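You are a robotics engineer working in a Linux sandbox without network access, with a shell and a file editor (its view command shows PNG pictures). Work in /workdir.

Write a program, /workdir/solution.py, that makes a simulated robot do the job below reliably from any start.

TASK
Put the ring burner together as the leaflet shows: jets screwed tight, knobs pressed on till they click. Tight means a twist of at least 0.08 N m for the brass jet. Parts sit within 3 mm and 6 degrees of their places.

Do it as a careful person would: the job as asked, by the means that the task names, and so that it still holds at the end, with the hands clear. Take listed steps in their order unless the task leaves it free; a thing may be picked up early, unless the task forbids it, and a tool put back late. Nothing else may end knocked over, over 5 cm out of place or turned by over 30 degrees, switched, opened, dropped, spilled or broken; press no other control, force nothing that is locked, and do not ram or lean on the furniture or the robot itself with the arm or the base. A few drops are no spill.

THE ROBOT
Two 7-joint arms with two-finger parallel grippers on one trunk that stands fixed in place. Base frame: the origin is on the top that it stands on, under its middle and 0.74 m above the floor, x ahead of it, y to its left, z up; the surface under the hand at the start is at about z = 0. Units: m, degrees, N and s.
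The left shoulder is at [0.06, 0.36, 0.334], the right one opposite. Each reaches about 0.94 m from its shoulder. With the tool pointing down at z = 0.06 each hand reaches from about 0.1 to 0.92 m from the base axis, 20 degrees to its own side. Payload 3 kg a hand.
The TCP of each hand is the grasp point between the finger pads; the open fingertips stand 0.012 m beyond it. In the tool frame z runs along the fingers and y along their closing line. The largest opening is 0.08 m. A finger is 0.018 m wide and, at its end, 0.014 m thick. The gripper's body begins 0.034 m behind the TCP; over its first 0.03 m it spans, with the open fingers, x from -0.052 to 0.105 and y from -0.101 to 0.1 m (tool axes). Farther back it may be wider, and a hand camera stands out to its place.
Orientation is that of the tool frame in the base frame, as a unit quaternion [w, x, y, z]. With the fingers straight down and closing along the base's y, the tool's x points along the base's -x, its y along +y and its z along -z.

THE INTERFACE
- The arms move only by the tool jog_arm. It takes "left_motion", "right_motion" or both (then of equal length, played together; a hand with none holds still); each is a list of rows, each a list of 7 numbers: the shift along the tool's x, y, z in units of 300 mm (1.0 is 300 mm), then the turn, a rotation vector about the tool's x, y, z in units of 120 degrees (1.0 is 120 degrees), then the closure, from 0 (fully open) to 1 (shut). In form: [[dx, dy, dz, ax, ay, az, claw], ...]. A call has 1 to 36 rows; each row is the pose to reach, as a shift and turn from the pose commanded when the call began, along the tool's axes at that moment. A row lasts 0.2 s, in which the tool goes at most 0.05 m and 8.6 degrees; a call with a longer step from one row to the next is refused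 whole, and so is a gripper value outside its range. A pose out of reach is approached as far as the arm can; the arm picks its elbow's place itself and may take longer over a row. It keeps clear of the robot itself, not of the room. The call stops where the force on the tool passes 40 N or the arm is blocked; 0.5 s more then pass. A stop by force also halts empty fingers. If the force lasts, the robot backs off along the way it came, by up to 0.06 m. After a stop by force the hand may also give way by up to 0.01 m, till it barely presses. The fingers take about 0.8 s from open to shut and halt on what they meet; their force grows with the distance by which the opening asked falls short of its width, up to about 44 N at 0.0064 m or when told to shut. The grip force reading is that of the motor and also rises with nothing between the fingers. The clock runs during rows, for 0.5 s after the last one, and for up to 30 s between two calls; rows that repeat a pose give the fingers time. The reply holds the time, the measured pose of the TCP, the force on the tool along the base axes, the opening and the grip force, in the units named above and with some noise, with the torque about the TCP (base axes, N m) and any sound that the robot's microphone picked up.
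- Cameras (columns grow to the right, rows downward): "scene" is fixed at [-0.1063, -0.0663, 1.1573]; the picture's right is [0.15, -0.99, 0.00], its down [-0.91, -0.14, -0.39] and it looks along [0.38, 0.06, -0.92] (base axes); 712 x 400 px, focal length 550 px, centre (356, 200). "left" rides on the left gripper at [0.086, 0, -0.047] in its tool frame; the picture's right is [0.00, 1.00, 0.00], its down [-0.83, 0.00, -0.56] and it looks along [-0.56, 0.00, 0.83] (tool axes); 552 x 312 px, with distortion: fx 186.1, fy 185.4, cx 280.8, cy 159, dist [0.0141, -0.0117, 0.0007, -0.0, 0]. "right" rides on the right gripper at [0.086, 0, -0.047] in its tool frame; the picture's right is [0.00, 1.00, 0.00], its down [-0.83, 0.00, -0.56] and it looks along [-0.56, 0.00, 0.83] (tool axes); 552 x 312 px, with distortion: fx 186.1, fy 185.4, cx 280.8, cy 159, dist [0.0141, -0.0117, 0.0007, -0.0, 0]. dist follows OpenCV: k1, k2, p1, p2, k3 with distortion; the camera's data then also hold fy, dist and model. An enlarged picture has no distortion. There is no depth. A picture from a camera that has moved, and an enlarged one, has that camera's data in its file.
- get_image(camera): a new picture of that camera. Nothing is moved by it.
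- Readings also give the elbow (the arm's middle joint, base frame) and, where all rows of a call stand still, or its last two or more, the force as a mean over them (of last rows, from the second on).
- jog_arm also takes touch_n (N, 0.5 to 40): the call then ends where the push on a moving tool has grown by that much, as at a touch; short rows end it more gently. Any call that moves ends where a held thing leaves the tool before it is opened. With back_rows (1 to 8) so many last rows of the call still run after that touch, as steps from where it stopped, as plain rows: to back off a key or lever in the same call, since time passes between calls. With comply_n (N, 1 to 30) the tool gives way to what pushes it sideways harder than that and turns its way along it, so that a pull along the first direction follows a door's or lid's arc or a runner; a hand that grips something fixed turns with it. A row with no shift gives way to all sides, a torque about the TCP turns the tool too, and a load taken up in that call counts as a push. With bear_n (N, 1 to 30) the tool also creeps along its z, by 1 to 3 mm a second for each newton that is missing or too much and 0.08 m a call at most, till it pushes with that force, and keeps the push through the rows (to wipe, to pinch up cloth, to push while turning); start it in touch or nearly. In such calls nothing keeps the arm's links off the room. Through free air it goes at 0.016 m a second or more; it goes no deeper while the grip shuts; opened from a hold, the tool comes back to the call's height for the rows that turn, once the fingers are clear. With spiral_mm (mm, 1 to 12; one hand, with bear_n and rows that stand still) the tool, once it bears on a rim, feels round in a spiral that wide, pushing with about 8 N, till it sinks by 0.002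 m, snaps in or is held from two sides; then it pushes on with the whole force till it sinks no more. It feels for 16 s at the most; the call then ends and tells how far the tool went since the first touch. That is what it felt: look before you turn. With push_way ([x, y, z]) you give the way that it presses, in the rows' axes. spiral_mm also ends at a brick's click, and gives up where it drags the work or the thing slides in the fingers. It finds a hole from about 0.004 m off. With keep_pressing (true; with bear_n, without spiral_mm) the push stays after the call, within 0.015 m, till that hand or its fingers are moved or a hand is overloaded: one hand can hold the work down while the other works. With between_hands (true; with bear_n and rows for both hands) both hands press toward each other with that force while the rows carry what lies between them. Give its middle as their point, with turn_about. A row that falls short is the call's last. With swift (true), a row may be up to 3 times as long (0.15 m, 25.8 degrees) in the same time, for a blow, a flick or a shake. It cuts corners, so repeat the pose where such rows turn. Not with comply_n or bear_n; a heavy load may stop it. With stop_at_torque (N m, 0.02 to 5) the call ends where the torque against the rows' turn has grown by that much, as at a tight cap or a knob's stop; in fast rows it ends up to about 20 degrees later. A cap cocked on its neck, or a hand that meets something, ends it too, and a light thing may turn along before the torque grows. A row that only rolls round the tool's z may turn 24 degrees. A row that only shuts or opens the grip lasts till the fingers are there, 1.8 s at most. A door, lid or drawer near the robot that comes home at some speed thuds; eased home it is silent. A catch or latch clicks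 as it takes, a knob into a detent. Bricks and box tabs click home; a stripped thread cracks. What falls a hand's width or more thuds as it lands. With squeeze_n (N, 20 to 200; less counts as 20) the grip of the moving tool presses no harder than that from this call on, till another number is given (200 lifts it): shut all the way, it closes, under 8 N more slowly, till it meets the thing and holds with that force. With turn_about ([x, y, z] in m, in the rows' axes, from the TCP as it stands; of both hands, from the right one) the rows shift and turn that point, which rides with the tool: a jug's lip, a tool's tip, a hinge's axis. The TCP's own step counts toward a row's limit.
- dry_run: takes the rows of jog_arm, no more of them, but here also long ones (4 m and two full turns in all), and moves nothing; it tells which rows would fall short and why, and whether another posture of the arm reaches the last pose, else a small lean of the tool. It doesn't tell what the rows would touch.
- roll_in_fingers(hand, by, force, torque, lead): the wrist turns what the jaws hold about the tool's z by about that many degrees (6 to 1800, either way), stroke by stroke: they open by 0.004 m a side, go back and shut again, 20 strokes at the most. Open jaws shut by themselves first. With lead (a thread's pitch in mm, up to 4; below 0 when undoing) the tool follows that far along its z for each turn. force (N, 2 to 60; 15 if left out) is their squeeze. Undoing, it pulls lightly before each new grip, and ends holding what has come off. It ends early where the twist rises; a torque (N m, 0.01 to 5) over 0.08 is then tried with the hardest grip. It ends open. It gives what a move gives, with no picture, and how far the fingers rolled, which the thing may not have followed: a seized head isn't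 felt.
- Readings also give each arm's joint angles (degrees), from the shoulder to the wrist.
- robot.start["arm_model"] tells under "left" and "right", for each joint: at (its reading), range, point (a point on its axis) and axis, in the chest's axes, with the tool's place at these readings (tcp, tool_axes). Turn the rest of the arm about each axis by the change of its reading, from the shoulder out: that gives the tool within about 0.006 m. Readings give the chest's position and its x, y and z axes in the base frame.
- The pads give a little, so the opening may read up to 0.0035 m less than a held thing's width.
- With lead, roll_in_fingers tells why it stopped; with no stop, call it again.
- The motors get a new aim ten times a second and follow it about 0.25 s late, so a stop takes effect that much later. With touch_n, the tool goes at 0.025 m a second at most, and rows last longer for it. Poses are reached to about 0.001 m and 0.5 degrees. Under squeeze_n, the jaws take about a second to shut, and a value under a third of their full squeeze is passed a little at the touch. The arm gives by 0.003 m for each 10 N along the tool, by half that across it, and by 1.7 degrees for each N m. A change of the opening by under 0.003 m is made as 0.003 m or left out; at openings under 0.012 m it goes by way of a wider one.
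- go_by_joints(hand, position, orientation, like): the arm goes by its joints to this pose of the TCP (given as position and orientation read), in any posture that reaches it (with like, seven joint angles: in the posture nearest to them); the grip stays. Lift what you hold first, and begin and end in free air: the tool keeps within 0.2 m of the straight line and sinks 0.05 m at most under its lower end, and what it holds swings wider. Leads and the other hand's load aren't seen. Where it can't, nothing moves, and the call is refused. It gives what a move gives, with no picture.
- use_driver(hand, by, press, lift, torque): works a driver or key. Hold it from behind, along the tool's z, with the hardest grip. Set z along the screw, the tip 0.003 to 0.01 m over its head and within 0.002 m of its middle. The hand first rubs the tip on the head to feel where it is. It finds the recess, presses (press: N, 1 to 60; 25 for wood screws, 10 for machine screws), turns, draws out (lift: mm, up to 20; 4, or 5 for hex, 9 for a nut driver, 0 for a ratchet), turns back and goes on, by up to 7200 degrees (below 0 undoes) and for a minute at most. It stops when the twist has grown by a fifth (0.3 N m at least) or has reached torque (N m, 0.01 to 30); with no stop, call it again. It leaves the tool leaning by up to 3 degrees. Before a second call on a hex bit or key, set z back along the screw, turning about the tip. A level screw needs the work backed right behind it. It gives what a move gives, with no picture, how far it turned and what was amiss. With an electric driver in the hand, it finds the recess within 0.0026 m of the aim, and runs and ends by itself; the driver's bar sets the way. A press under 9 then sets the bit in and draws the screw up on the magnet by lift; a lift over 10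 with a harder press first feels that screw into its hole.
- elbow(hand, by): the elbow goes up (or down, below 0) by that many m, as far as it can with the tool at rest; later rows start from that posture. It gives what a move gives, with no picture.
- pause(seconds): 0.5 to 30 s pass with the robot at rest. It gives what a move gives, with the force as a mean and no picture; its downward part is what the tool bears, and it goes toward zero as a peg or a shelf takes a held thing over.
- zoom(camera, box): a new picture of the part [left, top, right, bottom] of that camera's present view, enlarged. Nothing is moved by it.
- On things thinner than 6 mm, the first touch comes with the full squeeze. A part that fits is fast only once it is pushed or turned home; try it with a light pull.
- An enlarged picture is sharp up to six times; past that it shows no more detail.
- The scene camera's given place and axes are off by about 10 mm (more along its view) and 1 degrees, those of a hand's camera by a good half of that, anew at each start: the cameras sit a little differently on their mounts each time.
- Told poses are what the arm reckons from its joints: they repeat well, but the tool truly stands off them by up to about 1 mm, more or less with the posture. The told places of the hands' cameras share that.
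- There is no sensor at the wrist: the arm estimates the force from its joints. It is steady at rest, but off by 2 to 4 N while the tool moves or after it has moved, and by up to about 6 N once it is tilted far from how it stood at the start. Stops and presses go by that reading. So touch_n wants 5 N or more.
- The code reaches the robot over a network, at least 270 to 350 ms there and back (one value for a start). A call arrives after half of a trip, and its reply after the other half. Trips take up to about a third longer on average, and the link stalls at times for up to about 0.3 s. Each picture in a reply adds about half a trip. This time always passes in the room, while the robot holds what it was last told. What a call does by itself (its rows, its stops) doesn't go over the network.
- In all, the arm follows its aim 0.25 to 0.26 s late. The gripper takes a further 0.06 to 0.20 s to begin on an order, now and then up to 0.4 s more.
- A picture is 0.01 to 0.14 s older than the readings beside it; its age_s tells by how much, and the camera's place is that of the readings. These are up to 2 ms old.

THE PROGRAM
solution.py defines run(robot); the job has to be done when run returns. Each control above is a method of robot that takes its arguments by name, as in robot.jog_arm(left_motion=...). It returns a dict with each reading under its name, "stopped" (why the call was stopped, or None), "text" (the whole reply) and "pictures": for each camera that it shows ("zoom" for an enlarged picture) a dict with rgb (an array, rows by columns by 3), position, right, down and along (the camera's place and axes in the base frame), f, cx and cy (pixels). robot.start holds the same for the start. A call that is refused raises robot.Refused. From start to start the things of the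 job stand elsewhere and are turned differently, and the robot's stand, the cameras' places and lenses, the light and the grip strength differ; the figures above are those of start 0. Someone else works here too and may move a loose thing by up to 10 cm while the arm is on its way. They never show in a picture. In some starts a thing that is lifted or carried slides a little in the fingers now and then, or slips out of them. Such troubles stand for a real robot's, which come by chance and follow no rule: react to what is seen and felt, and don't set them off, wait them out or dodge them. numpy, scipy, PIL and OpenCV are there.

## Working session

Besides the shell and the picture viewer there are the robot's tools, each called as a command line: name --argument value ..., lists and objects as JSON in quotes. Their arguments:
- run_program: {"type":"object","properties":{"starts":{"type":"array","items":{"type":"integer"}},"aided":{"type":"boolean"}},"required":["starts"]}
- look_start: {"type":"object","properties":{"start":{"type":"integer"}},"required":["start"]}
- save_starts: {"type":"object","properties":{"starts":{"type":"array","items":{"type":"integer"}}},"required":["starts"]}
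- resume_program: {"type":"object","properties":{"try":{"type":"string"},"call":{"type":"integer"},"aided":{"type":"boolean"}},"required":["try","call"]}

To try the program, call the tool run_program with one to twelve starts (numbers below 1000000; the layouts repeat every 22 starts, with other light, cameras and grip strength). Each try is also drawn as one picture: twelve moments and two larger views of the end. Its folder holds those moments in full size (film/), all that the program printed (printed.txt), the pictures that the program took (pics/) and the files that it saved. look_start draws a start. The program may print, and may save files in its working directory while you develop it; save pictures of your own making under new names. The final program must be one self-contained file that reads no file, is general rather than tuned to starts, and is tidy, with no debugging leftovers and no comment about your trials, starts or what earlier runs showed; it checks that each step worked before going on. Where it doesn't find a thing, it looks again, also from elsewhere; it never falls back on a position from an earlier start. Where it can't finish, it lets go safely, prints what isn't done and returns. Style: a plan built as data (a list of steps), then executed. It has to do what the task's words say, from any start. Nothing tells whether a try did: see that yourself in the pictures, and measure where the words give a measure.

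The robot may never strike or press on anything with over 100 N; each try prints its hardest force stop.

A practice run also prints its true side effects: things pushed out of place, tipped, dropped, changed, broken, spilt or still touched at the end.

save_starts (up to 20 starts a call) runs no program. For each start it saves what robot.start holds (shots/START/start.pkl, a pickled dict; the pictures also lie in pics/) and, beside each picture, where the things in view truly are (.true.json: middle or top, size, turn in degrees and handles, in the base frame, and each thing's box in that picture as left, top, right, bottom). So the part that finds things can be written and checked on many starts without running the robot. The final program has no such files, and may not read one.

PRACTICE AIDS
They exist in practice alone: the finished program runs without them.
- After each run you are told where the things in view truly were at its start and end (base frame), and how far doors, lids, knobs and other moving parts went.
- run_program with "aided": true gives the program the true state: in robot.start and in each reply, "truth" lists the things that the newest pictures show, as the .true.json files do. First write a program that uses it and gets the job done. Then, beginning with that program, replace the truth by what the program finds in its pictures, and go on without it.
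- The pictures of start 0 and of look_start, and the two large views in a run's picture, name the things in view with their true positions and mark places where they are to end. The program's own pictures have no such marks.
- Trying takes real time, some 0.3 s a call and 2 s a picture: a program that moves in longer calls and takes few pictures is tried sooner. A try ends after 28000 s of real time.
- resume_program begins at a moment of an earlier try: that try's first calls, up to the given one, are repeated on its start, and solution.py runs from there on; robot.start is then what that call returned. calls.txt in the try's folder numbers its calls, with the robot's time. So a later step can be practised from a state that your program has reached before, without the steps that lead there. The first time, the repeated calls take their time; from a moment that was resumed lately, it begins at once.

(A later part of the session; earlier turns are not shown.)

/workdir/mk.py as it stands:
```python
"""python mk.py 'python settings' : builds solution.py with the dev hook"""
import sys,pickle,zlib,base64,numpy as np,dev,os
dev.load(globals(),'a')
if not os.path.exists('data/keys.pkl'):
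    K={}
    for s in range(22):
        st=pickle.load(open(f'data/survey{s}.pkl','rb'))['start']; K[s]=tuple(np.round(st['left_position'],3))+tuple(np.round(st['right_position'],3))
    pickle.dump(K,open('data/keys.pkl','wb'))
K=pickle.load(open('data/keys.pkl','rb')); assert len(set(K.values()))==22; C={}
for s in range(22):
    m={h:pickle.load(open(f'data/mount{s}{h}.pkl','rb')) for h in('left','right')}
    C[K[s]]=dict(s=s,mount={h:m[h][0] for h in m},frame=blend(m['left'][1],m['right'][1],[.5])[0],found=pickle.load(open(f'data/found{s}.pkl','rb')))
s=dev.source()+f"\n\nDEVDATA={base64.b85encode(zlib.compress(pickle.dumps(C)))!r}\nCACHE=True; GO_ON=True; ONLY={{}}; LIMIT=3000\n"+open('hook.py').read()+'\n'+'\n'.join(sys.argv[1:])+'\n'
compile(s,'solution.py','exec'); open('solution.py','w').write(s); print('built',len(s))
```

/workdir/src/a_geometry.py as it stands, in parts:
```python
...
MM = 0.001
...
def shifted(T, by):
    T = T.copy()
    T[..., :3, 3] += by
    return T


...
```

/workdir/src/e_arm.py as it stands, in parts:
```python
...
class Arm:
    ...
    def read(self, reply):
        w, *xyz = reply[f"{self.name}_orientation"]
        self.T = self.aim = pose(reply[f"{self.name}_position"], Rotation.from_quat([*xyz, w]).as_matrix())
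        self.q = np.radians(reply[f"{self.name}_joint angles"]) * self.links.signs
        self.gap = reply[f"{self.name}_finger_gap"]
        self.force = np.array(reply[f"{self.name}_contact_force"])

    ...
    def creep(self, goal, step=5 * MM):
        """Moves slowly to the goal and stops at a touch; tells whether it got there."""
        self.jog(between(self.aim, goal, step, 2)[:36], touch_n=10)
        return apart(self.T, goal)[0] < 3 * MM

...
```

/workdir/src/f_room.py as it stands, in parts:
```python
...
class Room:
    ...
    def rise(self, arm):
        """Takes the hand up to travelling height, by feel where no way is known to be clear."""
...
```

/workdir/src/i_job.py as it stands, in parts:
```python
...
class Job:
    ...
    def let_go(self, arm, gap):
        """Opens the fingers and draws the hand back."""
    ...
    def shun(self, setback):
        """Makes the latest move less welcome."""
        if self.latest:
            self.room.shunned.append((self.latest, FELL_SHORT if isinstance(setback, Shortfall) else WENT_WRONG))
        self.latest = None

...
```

```bash
cd /workdir && cat src/i_job.py
```

```text
# ---------------------------------------------------------------- doing the job

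ATTEMPTS = 12
# Camera points for each arm, round by round, from which the whole table is looked over.
SURVEYS = [([(0.31, y, 0.38) for y in (0.48, 0.24, 0.0)], [(0.31, y, 0.38) for y in (-0.64, -0.42, -0.2)]),
           ([(0.42, y, 0.36) for y in (0.56, 0.34, 0.12)], [(0.42, y, 0.36) for y in (-0.54, -0.32, -0.1)]),
           ([(0.24, y, 0.36) for y in (0.6, 0.1, -0.14)], [(0.24, y, 0.36) for y in (-0.6, -0.1, 0.14)])]
# Camera points in the frame's axes (mm) from which each camera is calibrated, and what they must take in.
CALIBRATION_EYES = [(-170, 0, 190), (-60, -130, 190), (-60, 130, 190), (60, 0, 210), (-60, 0, 230)]
CALIBRATION_SIGHTS = [(0, -85, 30), (0, 85, 30), (-155, -45, 40), (-155, 45, 40), (15, 0, 30)]


class Job:
    def __init__(self, robot, plan):
        self.room, self.plan = Room(robot), {step.name: step for step in plan}
        self.done = {}
        self.surveys = itertools.cycle(SURVEYS)
        self.latest = None

    def seat(self, step):
        return self.room.frame @ step.seat

    def planner(self, kind, *left_out):
        """A planner for the next step that needs a part of that kind."""
        step = next(step for step in self.plan.values() if step.kind is kind and step.name not in self.done)
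        return Planner(self.room, kind, self.seat(step), self.room.bodies(*left_out))

    # ------------------------------------------------------------ looking

    def sweep(self, arm, eyes):
        views = []
        for eye in eyes:
            try:
                self.room.station(arm, np.array(eye), [(x, eye[1] + y, 0) for x in (0.09, 0.6) for y in (-0.2, 0.2)])
            except Setback as setback:
                print(f"A view is left out: {setback}.")
                continue
            views += [arm.look([(x + a, eye[1] + y + b, BOARD_TOP) for a in (-0.14, 0.14) for b in (-0.12, 0.12)], 0)
                      for x in (0.21, 0.47) for y in (-0.1, 0.1)]
        return views

    def calibrate_cameras(self):
        frames, sights = [], apply(self.room.frame, np.array(CALIBRATION_SIGHTS) * MM)
        for arm in self.room.arms[::-1]:
            views = []
            for eye in CALIBRATION_EYES:
                self.room.station(arm, apply(self.room.frame, np.array(eye) * MM), sights)
                views.append(arm.look(sights, 0))
            frames.append(calibrate(arm, views, self.room.frame))
        self.room.board = self.room.frame = blend(*frames, [0.5])[0]

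    def explain_known(self, views, *sought):
        """Takes all that is known out of the views, but for the sought things."""
        room = self.room
        for view in views:
            spared = np.any([view.covered(thing.kind.shape, thing.T) for thing in sought], axis=0)
            for shape, T in room.fixtures[1:] + [(LEAFLET, room.board)]:
                view.explain(shape, T, list(view.colours), spared)
            for shape, T in view.hand:
                view.explain(shape, T, list(view.colours))
            view.explain(BOARD, room.board)
            view.explain(FRAME, room.frame, ["black"])
            view.explain(FITTINGS, room.frame, ["brass"])
        for thing in room.things:
            if thing.T is not None and thing not in sought:
                explain(views, thing.kind, thing.T)

    def follow_frame(self, views):
        """Finds a frame that has been shifted, with all that is fitted to it; tells whether it had been."""
        room, views = self.room, showing(views, FRAME, self.room.frame)[:6]
        starts = [shifted(room.frame @ mm(R=turn(Z, yaw)), (*step, 0))
                  for yaw in range(-20, 21, 4) for step in 50 * MM * square(2) if np.hypot(*step) < 0.12]
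        slid = sorted((slide(FRAME, T, views, 27 * MM) for T in starts if views), key=lambda pair: -pair[1])
        options = [(max(1.25 * agreement(FRAME, room.frame, views)[0], 0.15), room.frame)]
        for T in [room.frame] + [T for T, _ in slid[:4]]:
            T = fit(FRAME, T, views, certainty((5, 5, 0.01), (0.01, 0.01, 3)), reaches=(6, 4, 2.5, 1.5, 0.9, 0.5))[0]
            options.append((agreement(FRAME, T, views)[0], T))
        T = max(options, key=lambda option: option[0])[1]
        if close(T, room.frame, 2.5, 0.8):
            return False
        for thing in self.done.values():
            thing.T = T @ inverse(room.frame) @ thing.T
        room.frame = T
        return True

    def take_stock(self):
        """Looks over the table until the frame and all parts that aren't fitted yet are found."""
        room, views = self.room, []
        missing = Counter(step.kind for step in self.plan.values() if step.name not in self.done)
        for survey in itertools.islice(self.surveys, len(SURVEYS)):
            fresh = [view for arm, eyes in zip(room.arms, survey) for view in self.sweep(arm, eyes)]
            if room.frame is None:
                room.board = room.frame = find_frame(fresh)
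                if room.frame is None:
                    continue
                self.calibrate_cameras()
            elif not views:
                self.follow_frame(fresh)
            if not views:
                room.things = list(self.done.values())
            self.explain_known(fresh)
            views += fresh
            for kind in filter(missing.get, KINDS.values()):
                for T in search(kind, missing[kind], views, TABLE, room.bodies()):
                    room.things.append(Thing(kind, T))
                    missing[kind] -= 1
                    if self.racked(room.things[-1]) and not self.done:
                        room.holders.append(resting(HOLDER, swing(T[:3, 2], Z) @ T[:3, :3], np.r_[T[:2, 3], BOARD_TOP]))
            if not any(missing.values()):
                return

    @staticmethod
    def racked(thing):
        """Whether the part stands in a holder or a socket."""
        return thing.kind.shape is SUPPORT and thing.T[2, 2] > 0.95

    def find(self, arm, thing, border, reach):
        """Looks for a loose part within so many cells of where it was; tells whether it is there."""
        view = arm.look(apply(thing.T, thing.kind.shape.creases[0]), border * MM)
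        shape, bodies = thing.kind.shape, self.room.bodies(thing)
        if self.racked(thing):
            T = fit(shape, thing.T, [view], certainty((1, 1, 0.5), (0.4, 0.4, 1)), bodies)[0]
            if agreement(shape, T, [view], bodies, thing.kind.colour)[0] > 0.3:
                thing.T = T
                return True
        self.explain_known([view], thing)
        places = apply(thing.T, shape.middle)[:2] + CELL * square(reach)
        for thing.T in search(thing.kind, 1, [view], places, bodies, thing.T):
            return True
        return False

    def spot(self, arm, thing):
        """Finds a loose part afresh: from where the hand is, else from higher up."""
        if self.find(arm, thing, 12, 1) or self.find(arm, thing, 90, 5):
            return
        ground = thing.T[:3, 3] * (1, 1, 0)
        for aside in (-0.05, 0, 0.3), (0.05, 0.06, 0.28), (0.14, -0.05, 0.28):
            with suppress(Setback):
                self.room.station(arm, ground + aside, ground + np.c_[0.13 * square(1), np.zeros(9)])
                if self.find(arm, thing, 120, 6):
                    return
        thing.T = None
        raise Setback(f"the {thing.kind.name} is not where it was")

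    def measure_held(self, arm):
        """Finds how the held part sits in the fingers; it counts as unmoved unless the picture says otherwise."""
        shape, expected, axes = arm.held.kind.shape, arm.T @ arm.held_at, arm.T[:3, :3]
        views = [arm.look(apply(expected, shape.creases[0]), 15 * MM)]
        T = fit(shape, expected, views, certainty((0.6, 0.6, 0.5), 1, axes), reaches=(2, 1.2, 0.7, 0.4))[0]
        options = [(max(1.15 * agreement(shape, T, views)[0], 0.15), T)]
        for slid, swung in itertools.product((0, 6), (0, -15, 15)):
            start = shifted(turned(expected, turn(axes[:, 1], swung), arm.T[:3, 3]), -slid * MM * Z)
            T = fit(shape, start, views, certainty((3, 0.6, 3), (2, 6, 1), axes), reaches=(5, 3, 2, 1.2, 0.7, 0.4))[0]
            options.append((agreement(shape, T, views)[0], T))
        arm.held_at = inverse(arm.T) @ max(options, key=lambda option: option[0])[1]

    def make_sure_of_frame(self, arm):
        """Looks at the whole frame from higher up, and comes back unless it has been shifted."""
        here = arm.aim
        self.room.rise(arm)
        if self.follow_frame([arm.look(apply(self.room.frame, FRAME.creases[0][::20]), 60 * MM)]):
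            raise Setback("the frame has been shifted")
        arm.glide(here, 15 * MM)

    def measure_seat(self, arm, step):
        """Finds the step's seat from close by."""
        room, seat = self.room, self.seat(step)
        views = [arm.look(apply(seat, step.kind.shape.creases[0]), border * MM) for border in (15, 90)]
        load = [(arm.held.kind.shape, arm.T @ arm.held_at)] if arm.held else []
        frame = fit(FRAME, room.frame, views, certainty(1, 0.15), room.bodies(FRAME) + load)[0]
        if agreement(FRAME, frame, views[1:], room.bodies(FRAME) + load)[0] < 0.3:
            self.make_sure_of_frame(arm)
        shifts = []
        for name in filter(self.done.get, step.mates):
            mate, due = self.done[name], frame @ self.plan[name].seat
            T = fit(mate.kind.shape, pose(due[:3, 3], mate.T[:3, :3]), views, certainty((1, 1, 0.3), 0.2),
                    room.bodies(mate) + load)[0]
            shifts.append(T[:3, 3] - due[:3, 3])
        return shifted(pose((frame @ step.seat)[:3, 3], seat[:3, :3]), np.mean(shifts, axis=0) / 2 if shifts else 0)

    # ------------------------------------------------------------ handling

    def loose(self, kind=None):
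        return [thing for thing in self.room.things
                if kind in (None, thing.kind) and not thing.fitted and thing.T is not None]

    def taking(self, things):
        """The best move that takes one of the things on its way to a seat, and that thing."""
        for way in Planner.direct, Planner.indirect:
            options = [(way(self.planner(thing.kind, thing), thing.T), thing) for thing in things]
            if any(move for move, _ in options):
                return min(options, key=lambda option: option[0].cost if option[0] else np.inf)
        return None, None

    def in_the_way(self, things):
        """A loose part that can be taken, and without which one of the things could."""
        for thing in things:
            others = sorted(self.loose(), key=lambda other: clearance(apply(thing.T, thing.kind.shape.skin()),
                                                                      [(other.kind.shape, other.T)]))
            for other in [other for other in others if other not in things][:3]:
                planner = self.planner(thing.kind, thing, other)
                if (planner.direct(thing.T) or planner.indirect(thing.T)) and self.taking([other])[0]:
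                    return other
        return None

    def choose(self, step):
        """The part to take next for the step, and the move that takes it."""
        if any(thing.T is None for thing in self.room.things) or not self.loose(step.kind):
            self.take_stock()
        things = self.loose(step.kind)
        if not things:
            raise Setback(f"no {step.kind.name} was found")
        things = [thing for thing in things if self.off_seat(step, thing.T)[0] < 25] or things
        move, thing = self.taking(things)
        if move is None and (other := self.in_the_way(things)):
            move, thing = self.taking([other])
        if move is None:
            things[0].T = None
            self.room.shunned.clear()
            raise Setback(f"the fingers can't get at a {step.kind.name}")
        return move, thing

    def off_seat(self, step, T):
        """How many mm a part at T is beside its seat and over it."""
        way = (T[:3, 3] - self.seat(step)[:3, 3]) / MM
        return np.hypot(*way[:2]), way[2]

    def approach(self, move):
        self.latest = move
        if not close(move.arm.T, move.hover, 15, 12):
            self.room.travel(move.arm, move.q, None if move.arm.held else move.gap)

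    def followed(self, move, thing, before):
        """The move taken along with a part that is seen close to where it was thought to be, or None."""
        middle = apply(before, thing.kind.shape.middle)
        R = swing(before[:3, 2], thing.T[:3, 2]) if thing.kind.turns == ALL_ROUND else thing.T[:3, :3] @ before[:3, :3].T
        final = shifted(turned(move.final, R, middle), apply(thing.T, thing.kind.shape.middle) - middle)
        clear = np.isfinite(hand_costs(final[None], move.gap, self.room.bodies(thing), margins=PICK_SEEN)[0])
        return nudged(move, final) if clear else None

    def pick(self, step):
        """Closes a hand on the handiest part for the step, and gives its arm."""
        move, thing = self.choose(step)
        for _ in range(6):
            before = thing.T
            self.approach(move)
            self.spot(move.arm, thing)
            if followed := self.followed(move, thing, before):
                self.approach(followed)
                self.grasp(followed, thing)
                return move.arm
            move = self.taking([thing])[0]
            if move is None:
                raise Setback(f"the fingers can't get at that {thing.kind.name}")
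        raise Setback(f"the {thing.kind.name} is not seen the same way twice")

    def grasp(self, move, thing):
        arm = move.arm
        if abs(arm.gap - move.gap) > 2 * MM:
            arm.set_gap(move.gap)
        arm.glide(move.hover)
        if not arm.can_reach(move.final):
            raise Shortfall(f"the {arm.name} arm can't reach the {thing.kind.name}")
        arrived = arm.creep(move.final)
        if arrived:
            arm.set_gap(0)
        excess = np.clip(move.gap - move.width - 7 * MM, 2.5 * MM, 8 * MM)
        if not arrived or not move.width - 5 * MM < arm.gap < move.width + excess:
            arm.set_gap(move.gap)
            arm.glide(move.hover, 10 * MM)
            raise Setback(f"the fingers did not get round the {thing.kind.name}")
        miss = apply(inverse(move.final), arm.T[:3, 3]) * (1, 0, 1)
        arm.held, arm.held_at, arm.held_width = thing, shifted(move.held_at, -miss), move.width
        thing.T = None

    def lift(self, arm):
        arm.glide(shifted(arm.aim, 35 * MM * Z), 10 * MM)

    def let_go(self, arm, gap):
        """Opens the fingers and draws the hand back."""
        thing, arm.held = arm.held, None
        thing.T = arm.T @ arm.held_at
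        arm.set_gap(gap)
        clear = shifted(arm.T, -22 * MM * arm.T[:3, 2])
        arm.jog(between(arm.aim, clear, 6 * MM))
        with suppress(Shortfall):
            arm.glide(shifted(clear, max(40, thing.kind.entry - thing.kind.stop + 10) * MM * Z), 15 * MM)

    def set_down(self, arm, anyhow=True):
        """Puts the held part on a free spot, upright if it can, and looks how it has come to rest."""
        thing, skin = arm.held, arm.held.kind.shape.skin()
        self.measure_held(arm)
        move, aim = self.planner(thing.kind).parking(arm, anyhow)
        if move is None:
            raise Setback(f"there is no place to set the {thing.kind.name} down")
        self.approach(move)
        floor = apply(move.final @ move.held_at, skin)[:, 2].min()
        self.measure_held(arm)
        final = shifted(move.final, (floor - apply(move.final @ arm.held_at, skin)[:, 2].min()) * Z)
        if arm.creep(shifted(final, 3 * MM * Z)):
            arm.creep(shifted(final, -0.3 * MM * Z), MM)
        self.let_go(arm, move.gap)
        thing.T = come_to_rest(thing.kind, thing.T, aim)
        self.spot(arm, thing)

    def seating(self, arm):
        return self.planner(arm.held.kind).seating(arm, arm.q, arm.held_at, arm.held_width, SEAT_HELD)

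    def bring(self, arm, step):
        """Carries the held part to just over its seat; gives the move that seats it, or None where none does."""
        move = self.seating(arm)
        for _ in range(4):
            if move is None:
                return None
            self.approach(move)
            self.measure_held(arm)
            move = nudged(move, move.final @ move.held_at @ inverse(arm.held_at))
            if move and np.isfinite(seating_costs(step.kind, move.final[None], move.gap, self.room.bodies(), SEAT_SEEN)[0]):
                correction = self.measure_seat(arm, step)[:3, 3] - self.seat(step)[:3, 3]
                move = move._replace(final=shifted(move.final, correction))
                arm.glide(shifted(move.hover, correction))
                if not arm.can_reach(move.final):
                    raise Shortfall(f"the {arm.name} arm can't reach the seat of the {step.name}")
                above = shifted(move.final, (step.kind.entry + 3) * MM * Z)
                arm.glide(above, 8 * MM)
                arm.trim(above)
                return move
            move = self.seating(arm)
        raise Setback(f"the {step.kind.name} does not keep still in the fingers")

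    # ------------------------------------------------------------ fastening

    @staticmethod
    def short_of(arm, move):
        return (arm.T[2, 3] - move.final[2, 3]) / MM

    def lower(self, arm, step, move, depth):
        """Lowers the held part until it rests at most so many mm over its seat, feeling for the way in if need be."""
        for options in {}, {}, {"spiral_mm": 3}, {"spiral_mm": 5}:
            arm.bear(-Z, 10, 1 if options else 1.2 + max(self.short_of(arm, move), 0) / 12, **options)
            if self.short_of(arm, move) <= depth:
                return
        raise Setback(f"the {step.name} stays {self.short_of(arm, move):.0f} mm over its seat")

    def set_in(self, arm, step, move):
        self.lower(arm, step, move, step.kind.stop + 2)
        self.let_go(arm, move.gap)

    def slip_over(self, arm, step, move):
        end = shifted(move.final, step.kind.stop * MM * Z)
        arm.creep(shifted(move.final, (step.kind.entry - 12) * MM * Z), 2 * MM)
        if self.short_of(arm, move) > step.kind.entry - 10 or not arm.creep(end):
            self.lower(arm, step, move, step.kind.stop + 8)
        self.let_go(arm, move.gap)

    def screw(self, arm, step, move):
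        self.lower(arm, step, move, 6.8)
        thing, tight = arm.held, False
        thing.T, arm.held = self.room.frame @ step.seat, None
        for _ in range(3):
            if not tight:
                reply = arm.call("roll_in_fingers", hand=arm.name, by=1800, force=15, torque=0.12, lead=1.0)
                tight = "rose to the torque" in reply["text"]
        arm.held = thing
        self.let_go(arm, max(arm.gap, move.gap))
        if not tight:
            raise Setback(f"the {step.name} did not come tight")

    def press(self, arm, step, move):
        thing = arm.held
        self.lower(arm, step, move, 7.5)
        for force in 20, 30:
            if not thing.clicked:
                arm.bear(-Z, force, 2)
        if not thing.clicked:
            arm.jog(between(arm.aim, shifted(arm.aim, -5 * MM * Z), 0.5 * MM))
        arm.bear(-Z, 6, 2)
        self.let_go(arm, move.gap)
        if not thing.clicked:
            raise Setback(f"the {step.name} did not click")

    def sits(self, step, thing, seat, views):
        """Whether the views show the part on its seat; it counts as seated unless it clearly looks otherwise."""
        shape, bodies = step.kind.shape, self.room.bodies(thing)
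        seated = pose(seat[:3, 3], swing(thing.T[:3, 2], seat[:3, 2]) @ thing.T[:3, :3])
        T = fit(shape, seated, views, certainty((0.5, 0.5, 0.2), (0.5, 0.5, 2)), bodies)[0]
        options = [(1.3 * agreement(shape, T, views, bodies)[0], T)]
        for height in np.arange(0, step.kind.entry + 4, 5):
            T = fit(shape, shifted(seated, height * MM * Z), views, certainty((0.7, 0.7, 3), 3), bodies)[0]
            options.append((agreement(shape, T, views, bodies)[0], T))
        share, thing.T = max(options, key=lambda option: option[0])
        miss = (thing.T[:3, 3] - seat[:3, 3]) / MM
        return share > 0.28 and np.hypot(*miss[:2]) < 4.5 and miss[2] < 2.8 and angle(thing.T[:3, 2], Z) < 5

    def check(self, arm, step, thing):
        """Looks whether the part sits on its seat, in doubt also from elsewhere."""
        seat, views = self.measure_seat(arm, step), []
        points = apply(seat, step.kind.shape.creases[0])
        for aside in None, (-0.13, 0, 0.17), (0, -0.13 * np.sign(seat[1, 3]), 0.17):
            if aside:
                self.room.station(arm, seat[:3, 3] + aside, points[::20])
            views.append(arm.look(points, 15 * MM))
            if self.sits(step, thing, seat, views[-2:]):
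                thing.fitted, self.done[step.name] = True, thing
                return
        raise Setback(f"the {step.name} does not sit right")

    # ------------------------------------------------------------ one step

    def holding(self):
        return next((arm for arm in self.room.arms if arm.held), None)

    def begun(self, arm, step):
        """The move that goes on with a part which was taken where it already sits in its mates, or None."""
        T = arm.T @ arm.held_at
        beside, over = self.off_seat(step, T)
        if arm.held.kind is step.kind and beside < 5 and over < step.kind.entry and angle(T[:3, 2], Z) < 5:
            return self.latest._replace(final=shifted(arm.T, -over * MM * Z))
        return None

    def fit_part(self, step):
        for _ in range(6):
            arm, move = self.holding(), None
            if arm is None:
                arm = self.pick(step)
                if not (move := self.begun(arm, step)):
                    self.lift(arm)
            thing = arm.held
            if thing.kind is step.kind and (move := move or self.bring(arm, step)):
                step.fasten(self, arm, step, move)
                return self.check(arm, step, thing)
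            self.set_down(arm)
        raise Setback(f"the {step.kind.name} can't be got into a grip that seats it")

    def shun(self, setback):
        """Makes the latest move less welcome."""
        if self.latest:
            self.room.shunned.append((self.latest, FELL_SHORT if isinstance(setback, Shortfall) else WENT_WRONG))
        self.latest = None

    def carry_out(self, step):
        self.room.shunned.clear()
        for attempt in range(ATTEMPTS):
            try:
                if self.holding() and attempt % 3 == 2:
                    self.room.rise(self.holding())
                    self.set_down(self.holding(), anyhow=False)
                self.fit_part(step)
                return print(f"The {step.name} is in place.")
            except Setback as setback:
                print(f"The {step.name} needs another go: {setback}.")
                self.shun(setback)
        raise Setback(f"the {step.name} could not be fitted")

    def withdraw(self):
        """Puts down whatever is still held and takes the hands up."""
        for _ in range(3):
            try:
                for arm in self.room.arms:
                    if arm.held:
                        self.room.rise(arm)
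                        self.set_down(arm)
                    self.room.rise(arm)
                return
            except Setback as setback:
                print(f"Withdrawing needs another go: {setback}.")
                self.shun(setback)
```

```bash
cd /workdir && python - <<'EOF'
from ed import *
cut_src=open('src/i_job.py').read()
i=cut_src.index('    def withdraw(self):')
new='''    def lay_off(self, arm):
        """Lowers the held part from where it is until it touches, and lets it go."""
        arm.creep(shifted(arm.T, -arm.T[2, 3] * Z), 10 * MM)
        self.let_go(arm, arm.held_width + 12 * MM)

    def withdraw(self):
        """Puts down whatever is still held and takes the hands up."""
        for put_down in self.set_down, self.set_down, self.set_down, self.lay_off:
            try:
                for arm in self.room.arms:
                    if arm.held:
                        self.room.rise(arm)
                        put_down(arm)
                    self.room.rise(arm)
                return
            except Setback as setback:
                print(f"Withdrawing needs another go: {setback}.")
                self.shun(setback)
'''
open('src/i_job.py','w').write(cut_src[:i]+new)
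EOF
cat ed.py; sleep 330; cat tmp/plan_a.txt; cat tmp/o1 tmp/o2
```

```text
def sub(f,a,b):
    f='/workdir/src/'+f+'.py' if '.' not in f else f
    s=open(f).read(); assert s.count(a)==1,(f,a,s.count(a)); open(f,'w').write(s.replace(a,b))
def cut(f,a,b,new):
    """replace from a up to (not including) b; b None = to the end"""
    f='/workdir/src/'+f+'.py' if '.' not in f else f
    s=open(f).read(); assert s.count(a)==1,(f,a,s.count(a)); i=s.index(a); j=len(s) if b is None else s.index(b,i+1); open(f,'w').write(s[:i]+new+s[j:])
== 11 63s jet r6|jet r25/t18 down0 r6|jet r29/t36 down0 l4|tube l4|tube r4|tube r3|collar r4|collar l8|collar r9/t15|cup l4|er ring l4|me ring r3|ame cap l4|support r13/t16|support r13/t15|support r11/t15|support r11/t15|knob l16/t15 down0 l9|knob r20/t40 down0 l5
== 12 54s jet l25/t19 down0 r4|jet r26/t14 down0 l5|jet r28/t22 SWEEP down0 l4|tube l2|tube r4|tube r7/t15|collar r4|collar r8/t15|collar l11/t15|cup r4|er ring r5|me ring r2|ame cap r3|support r15/t30|support r12/t16|support r14/t29|support r12/t30|knob l7|knob l13
== 13 44s jet r27/t18 SWEEP down0 r5|jet r34/t13 SWEEP down0 l5|jet r37/t17 SWEEP down0 r5|tube r2|tube r4|tube r11/t30|collar r5|collar r5|collar r7|cup r2|er ring r4|me ring r2|ame cap r4|support l13|support r11/t15|support r12/t16|support r12/t14|knob l8|knob r20/t30 down0 l5
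== 14 88s jet r22/t28 down0 r5|jet r23/t35 down0 r6|jet r120/t47 down90 r26/t35 down0 l3|tube l4|tube r5|tube r5|collar r5|collar r6/t23|collar l10/t15|cup l4|er ring l4|me ring r4|ame cap r3|support r12/t15|support r13/t15|support r11/t16|support r11/t16|knob r17/t25 down0 l8/t15|knob l18/t21 down0 l5
== 15 67s jet r25/t23 down0 l4|jet r29/t39 down0 r5|jet r113/t15 down90 l23/t20 down0 l3|tube r4|tube r5/t18|tube r10/t15|collar r5|collar r7|collar l10/t15|cup r5|er ring r5|me ring r3|ame cap r3|support r13/t16|support r13/t15|support r11/t15|support r11/t15|knob l12/t15|knob r21/t45 down0 l5
== 16 48s jet r26/t22 down0 r5|jet l32/t23 SWEEP down0 r4|jet r33/t37 SWEEP down0 r5|tube r2|tube r6/t15|tube r11/t30|collar r5/t19|collar r5|collar r9/t15|cup l7|er ring l4|me ring r3|ame cap r3|support l13|support r11/t15|support r11/t15|support r12/t14|knob l8/t15|knob l18/t25 down0 l7
== 17 53s jet r4|jet l23/t25 down0 l4|jet l117 down90 l25/t15 down0 r3|tube r2|tube r3|tube r6|collar r3|collar r10/t15|collar l14/t47|cup r9/t15|er ring l5|me ring r3|ame cap r3|support l5|support l7|support l11|support r12/t30|knob l7|knob r6
== 21 48s jet l23/t14 down0 l8|jet l25/t36 down0 l4|jet l27/t35 down0 l3|tube r4|tube r3|tube r4|collar r3|collar r10/t15|collar r12/t14|cup r3|er ring r5|me ring r3|ame cap r3|support l8|support l12|support r11/t16|support r12/t30|knob l7|knob l20/t54
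== 11 63s jet r6|jet r25/t18 down0 R2 r6|jet r29/t36 R3 down0 R3 l4|tube l4|tube r4|tube r3|collar r4|collar l8 R3 R2|collar r9/t15|cup l4|er ring l4 R2|me ring r3|ame cap l4|support r13/t16 R2|support r13/t15|support r11/t15 R2 R3|support r11/t15|knob l16/t15 R2 down0 l9|knob r20/t40 down0 l5
== 12 54s jet l25/t19 R2 down0 R2 r4 R2|jet r26/t14 down0 R2 l5 R2|jet r28/t22 SWEEP down0 R2 l4|tube l2|tube r4 R2|tube r7/t15|collar r4|collar r8/t15|collar l11/t15|cup r4|er ring r5|me ring r2|ame cap r3|support r15/t30|support r12/t16|support r14/t29|support r12/t30|knob l7 R2 R2|knob l13 R2 R2
== 13 44s jet r27/t18 SWEEP down0 R2 r5|jet r34/t13 SWEEP down0 R2 l5 R2|jet r37/t17 SWEEP down0 r5|tube r2|tube r4|tube r11/t30 R2 R2|collar r5|collar r5|collar r7|cup r2|er ring r4|me ring r2|ame cap r4|support l13 R2|support r11/t15|support r12/t16|support r12/t14|knob l8 R2 R2|knob r20/t30 down0 l5 R2
== 14 88s jet r22/t28 down0 R2 r5|jet r23/t35 down0 R2 r6|jet r120/t47 down90 r26/t35 R2 down0 R2 l3|tube l4|tube r5|tube r5|collar r5|collar r6/t23|collar l10/t15|cup l4|er ring l4|me ring r4|ame cap r3|support r12/t15|support r13/t15 R2 R2|support r11/t16|support r11/t16|knob r17/t25 down0 l8/t15|knob l18/t21 down0 R2 l5 R2
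== 15 67s jet r25/t23 down0 l4 R2|jet r29/t39 R2 down0 R3 r5|jet r113/t15 down90 l23/t20 down0 R2 l3|tube r4|tube r5/t18|tube r10/t15|collar r5|collar r7|collar l10/t15 R3 R3|cup r5 R2|er ring r5|me ring r3|ame cap r3|support r13/t16 R2|support r13/t15 R2 R2|support r11/t15|support r11/t15|knob l12/t15 R2 R2|knob r21/t45 down0 l5
== 16 48s jet r26/t22 down0 r5|jet l32/t23 R2 SWEEP down0 R2 r4|jet r33/t37 SWEEP down0 r5|tube r2|tube r6/t15|tube r11/t30 R2 R2|collar r5/t19|collar r5|collar r9/t15|cup l7 R2 R2|er ring l4|me ring r3|ame cap r3|support l13 R2|support r11/t15|support r11/t15|support r12/t14|knob l8/t15 R2|knob l18/t25 down0 l7 R2
== 17 53s jet r4|jet l23/t25 R2 down0 R2 l4 R2|jet l117 down90 l25/t15 R3 down0 r3 R2|tube r2|tube r3|tube r6|collar r3|collar r10/t15|collar l14/t47|cup r9/t15|er ring l5 R2|me ring r3|ame cap r3|support l5 R2|support l7|support l11|support r12/t30|knob l7 R2|knob r6
== 21 48s jet l23/t14 R2 down0 R2 l8 R2|jet l25/t36 down0 R2 l4|jet l27/t35 down0 R2 l3 R2|tube r4 R2|tube r3|tube r4|collar r3|collar r10/t15|collar r12/t14|cup r3|er ring r5|me ring r3|ame cap r3|support l8 R2|support l12 R2|support r11/t16|support r12/t30|knob l7 R2 R2|knob l20/t54 R2
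```

```bash
cd /workdir && python mk.py "LIMIT=9000; CACHE=False; GO_ON=True" && rm -rf tmp/src_019 && cp -r src tmp/src_019
```

```text
built 175796
```

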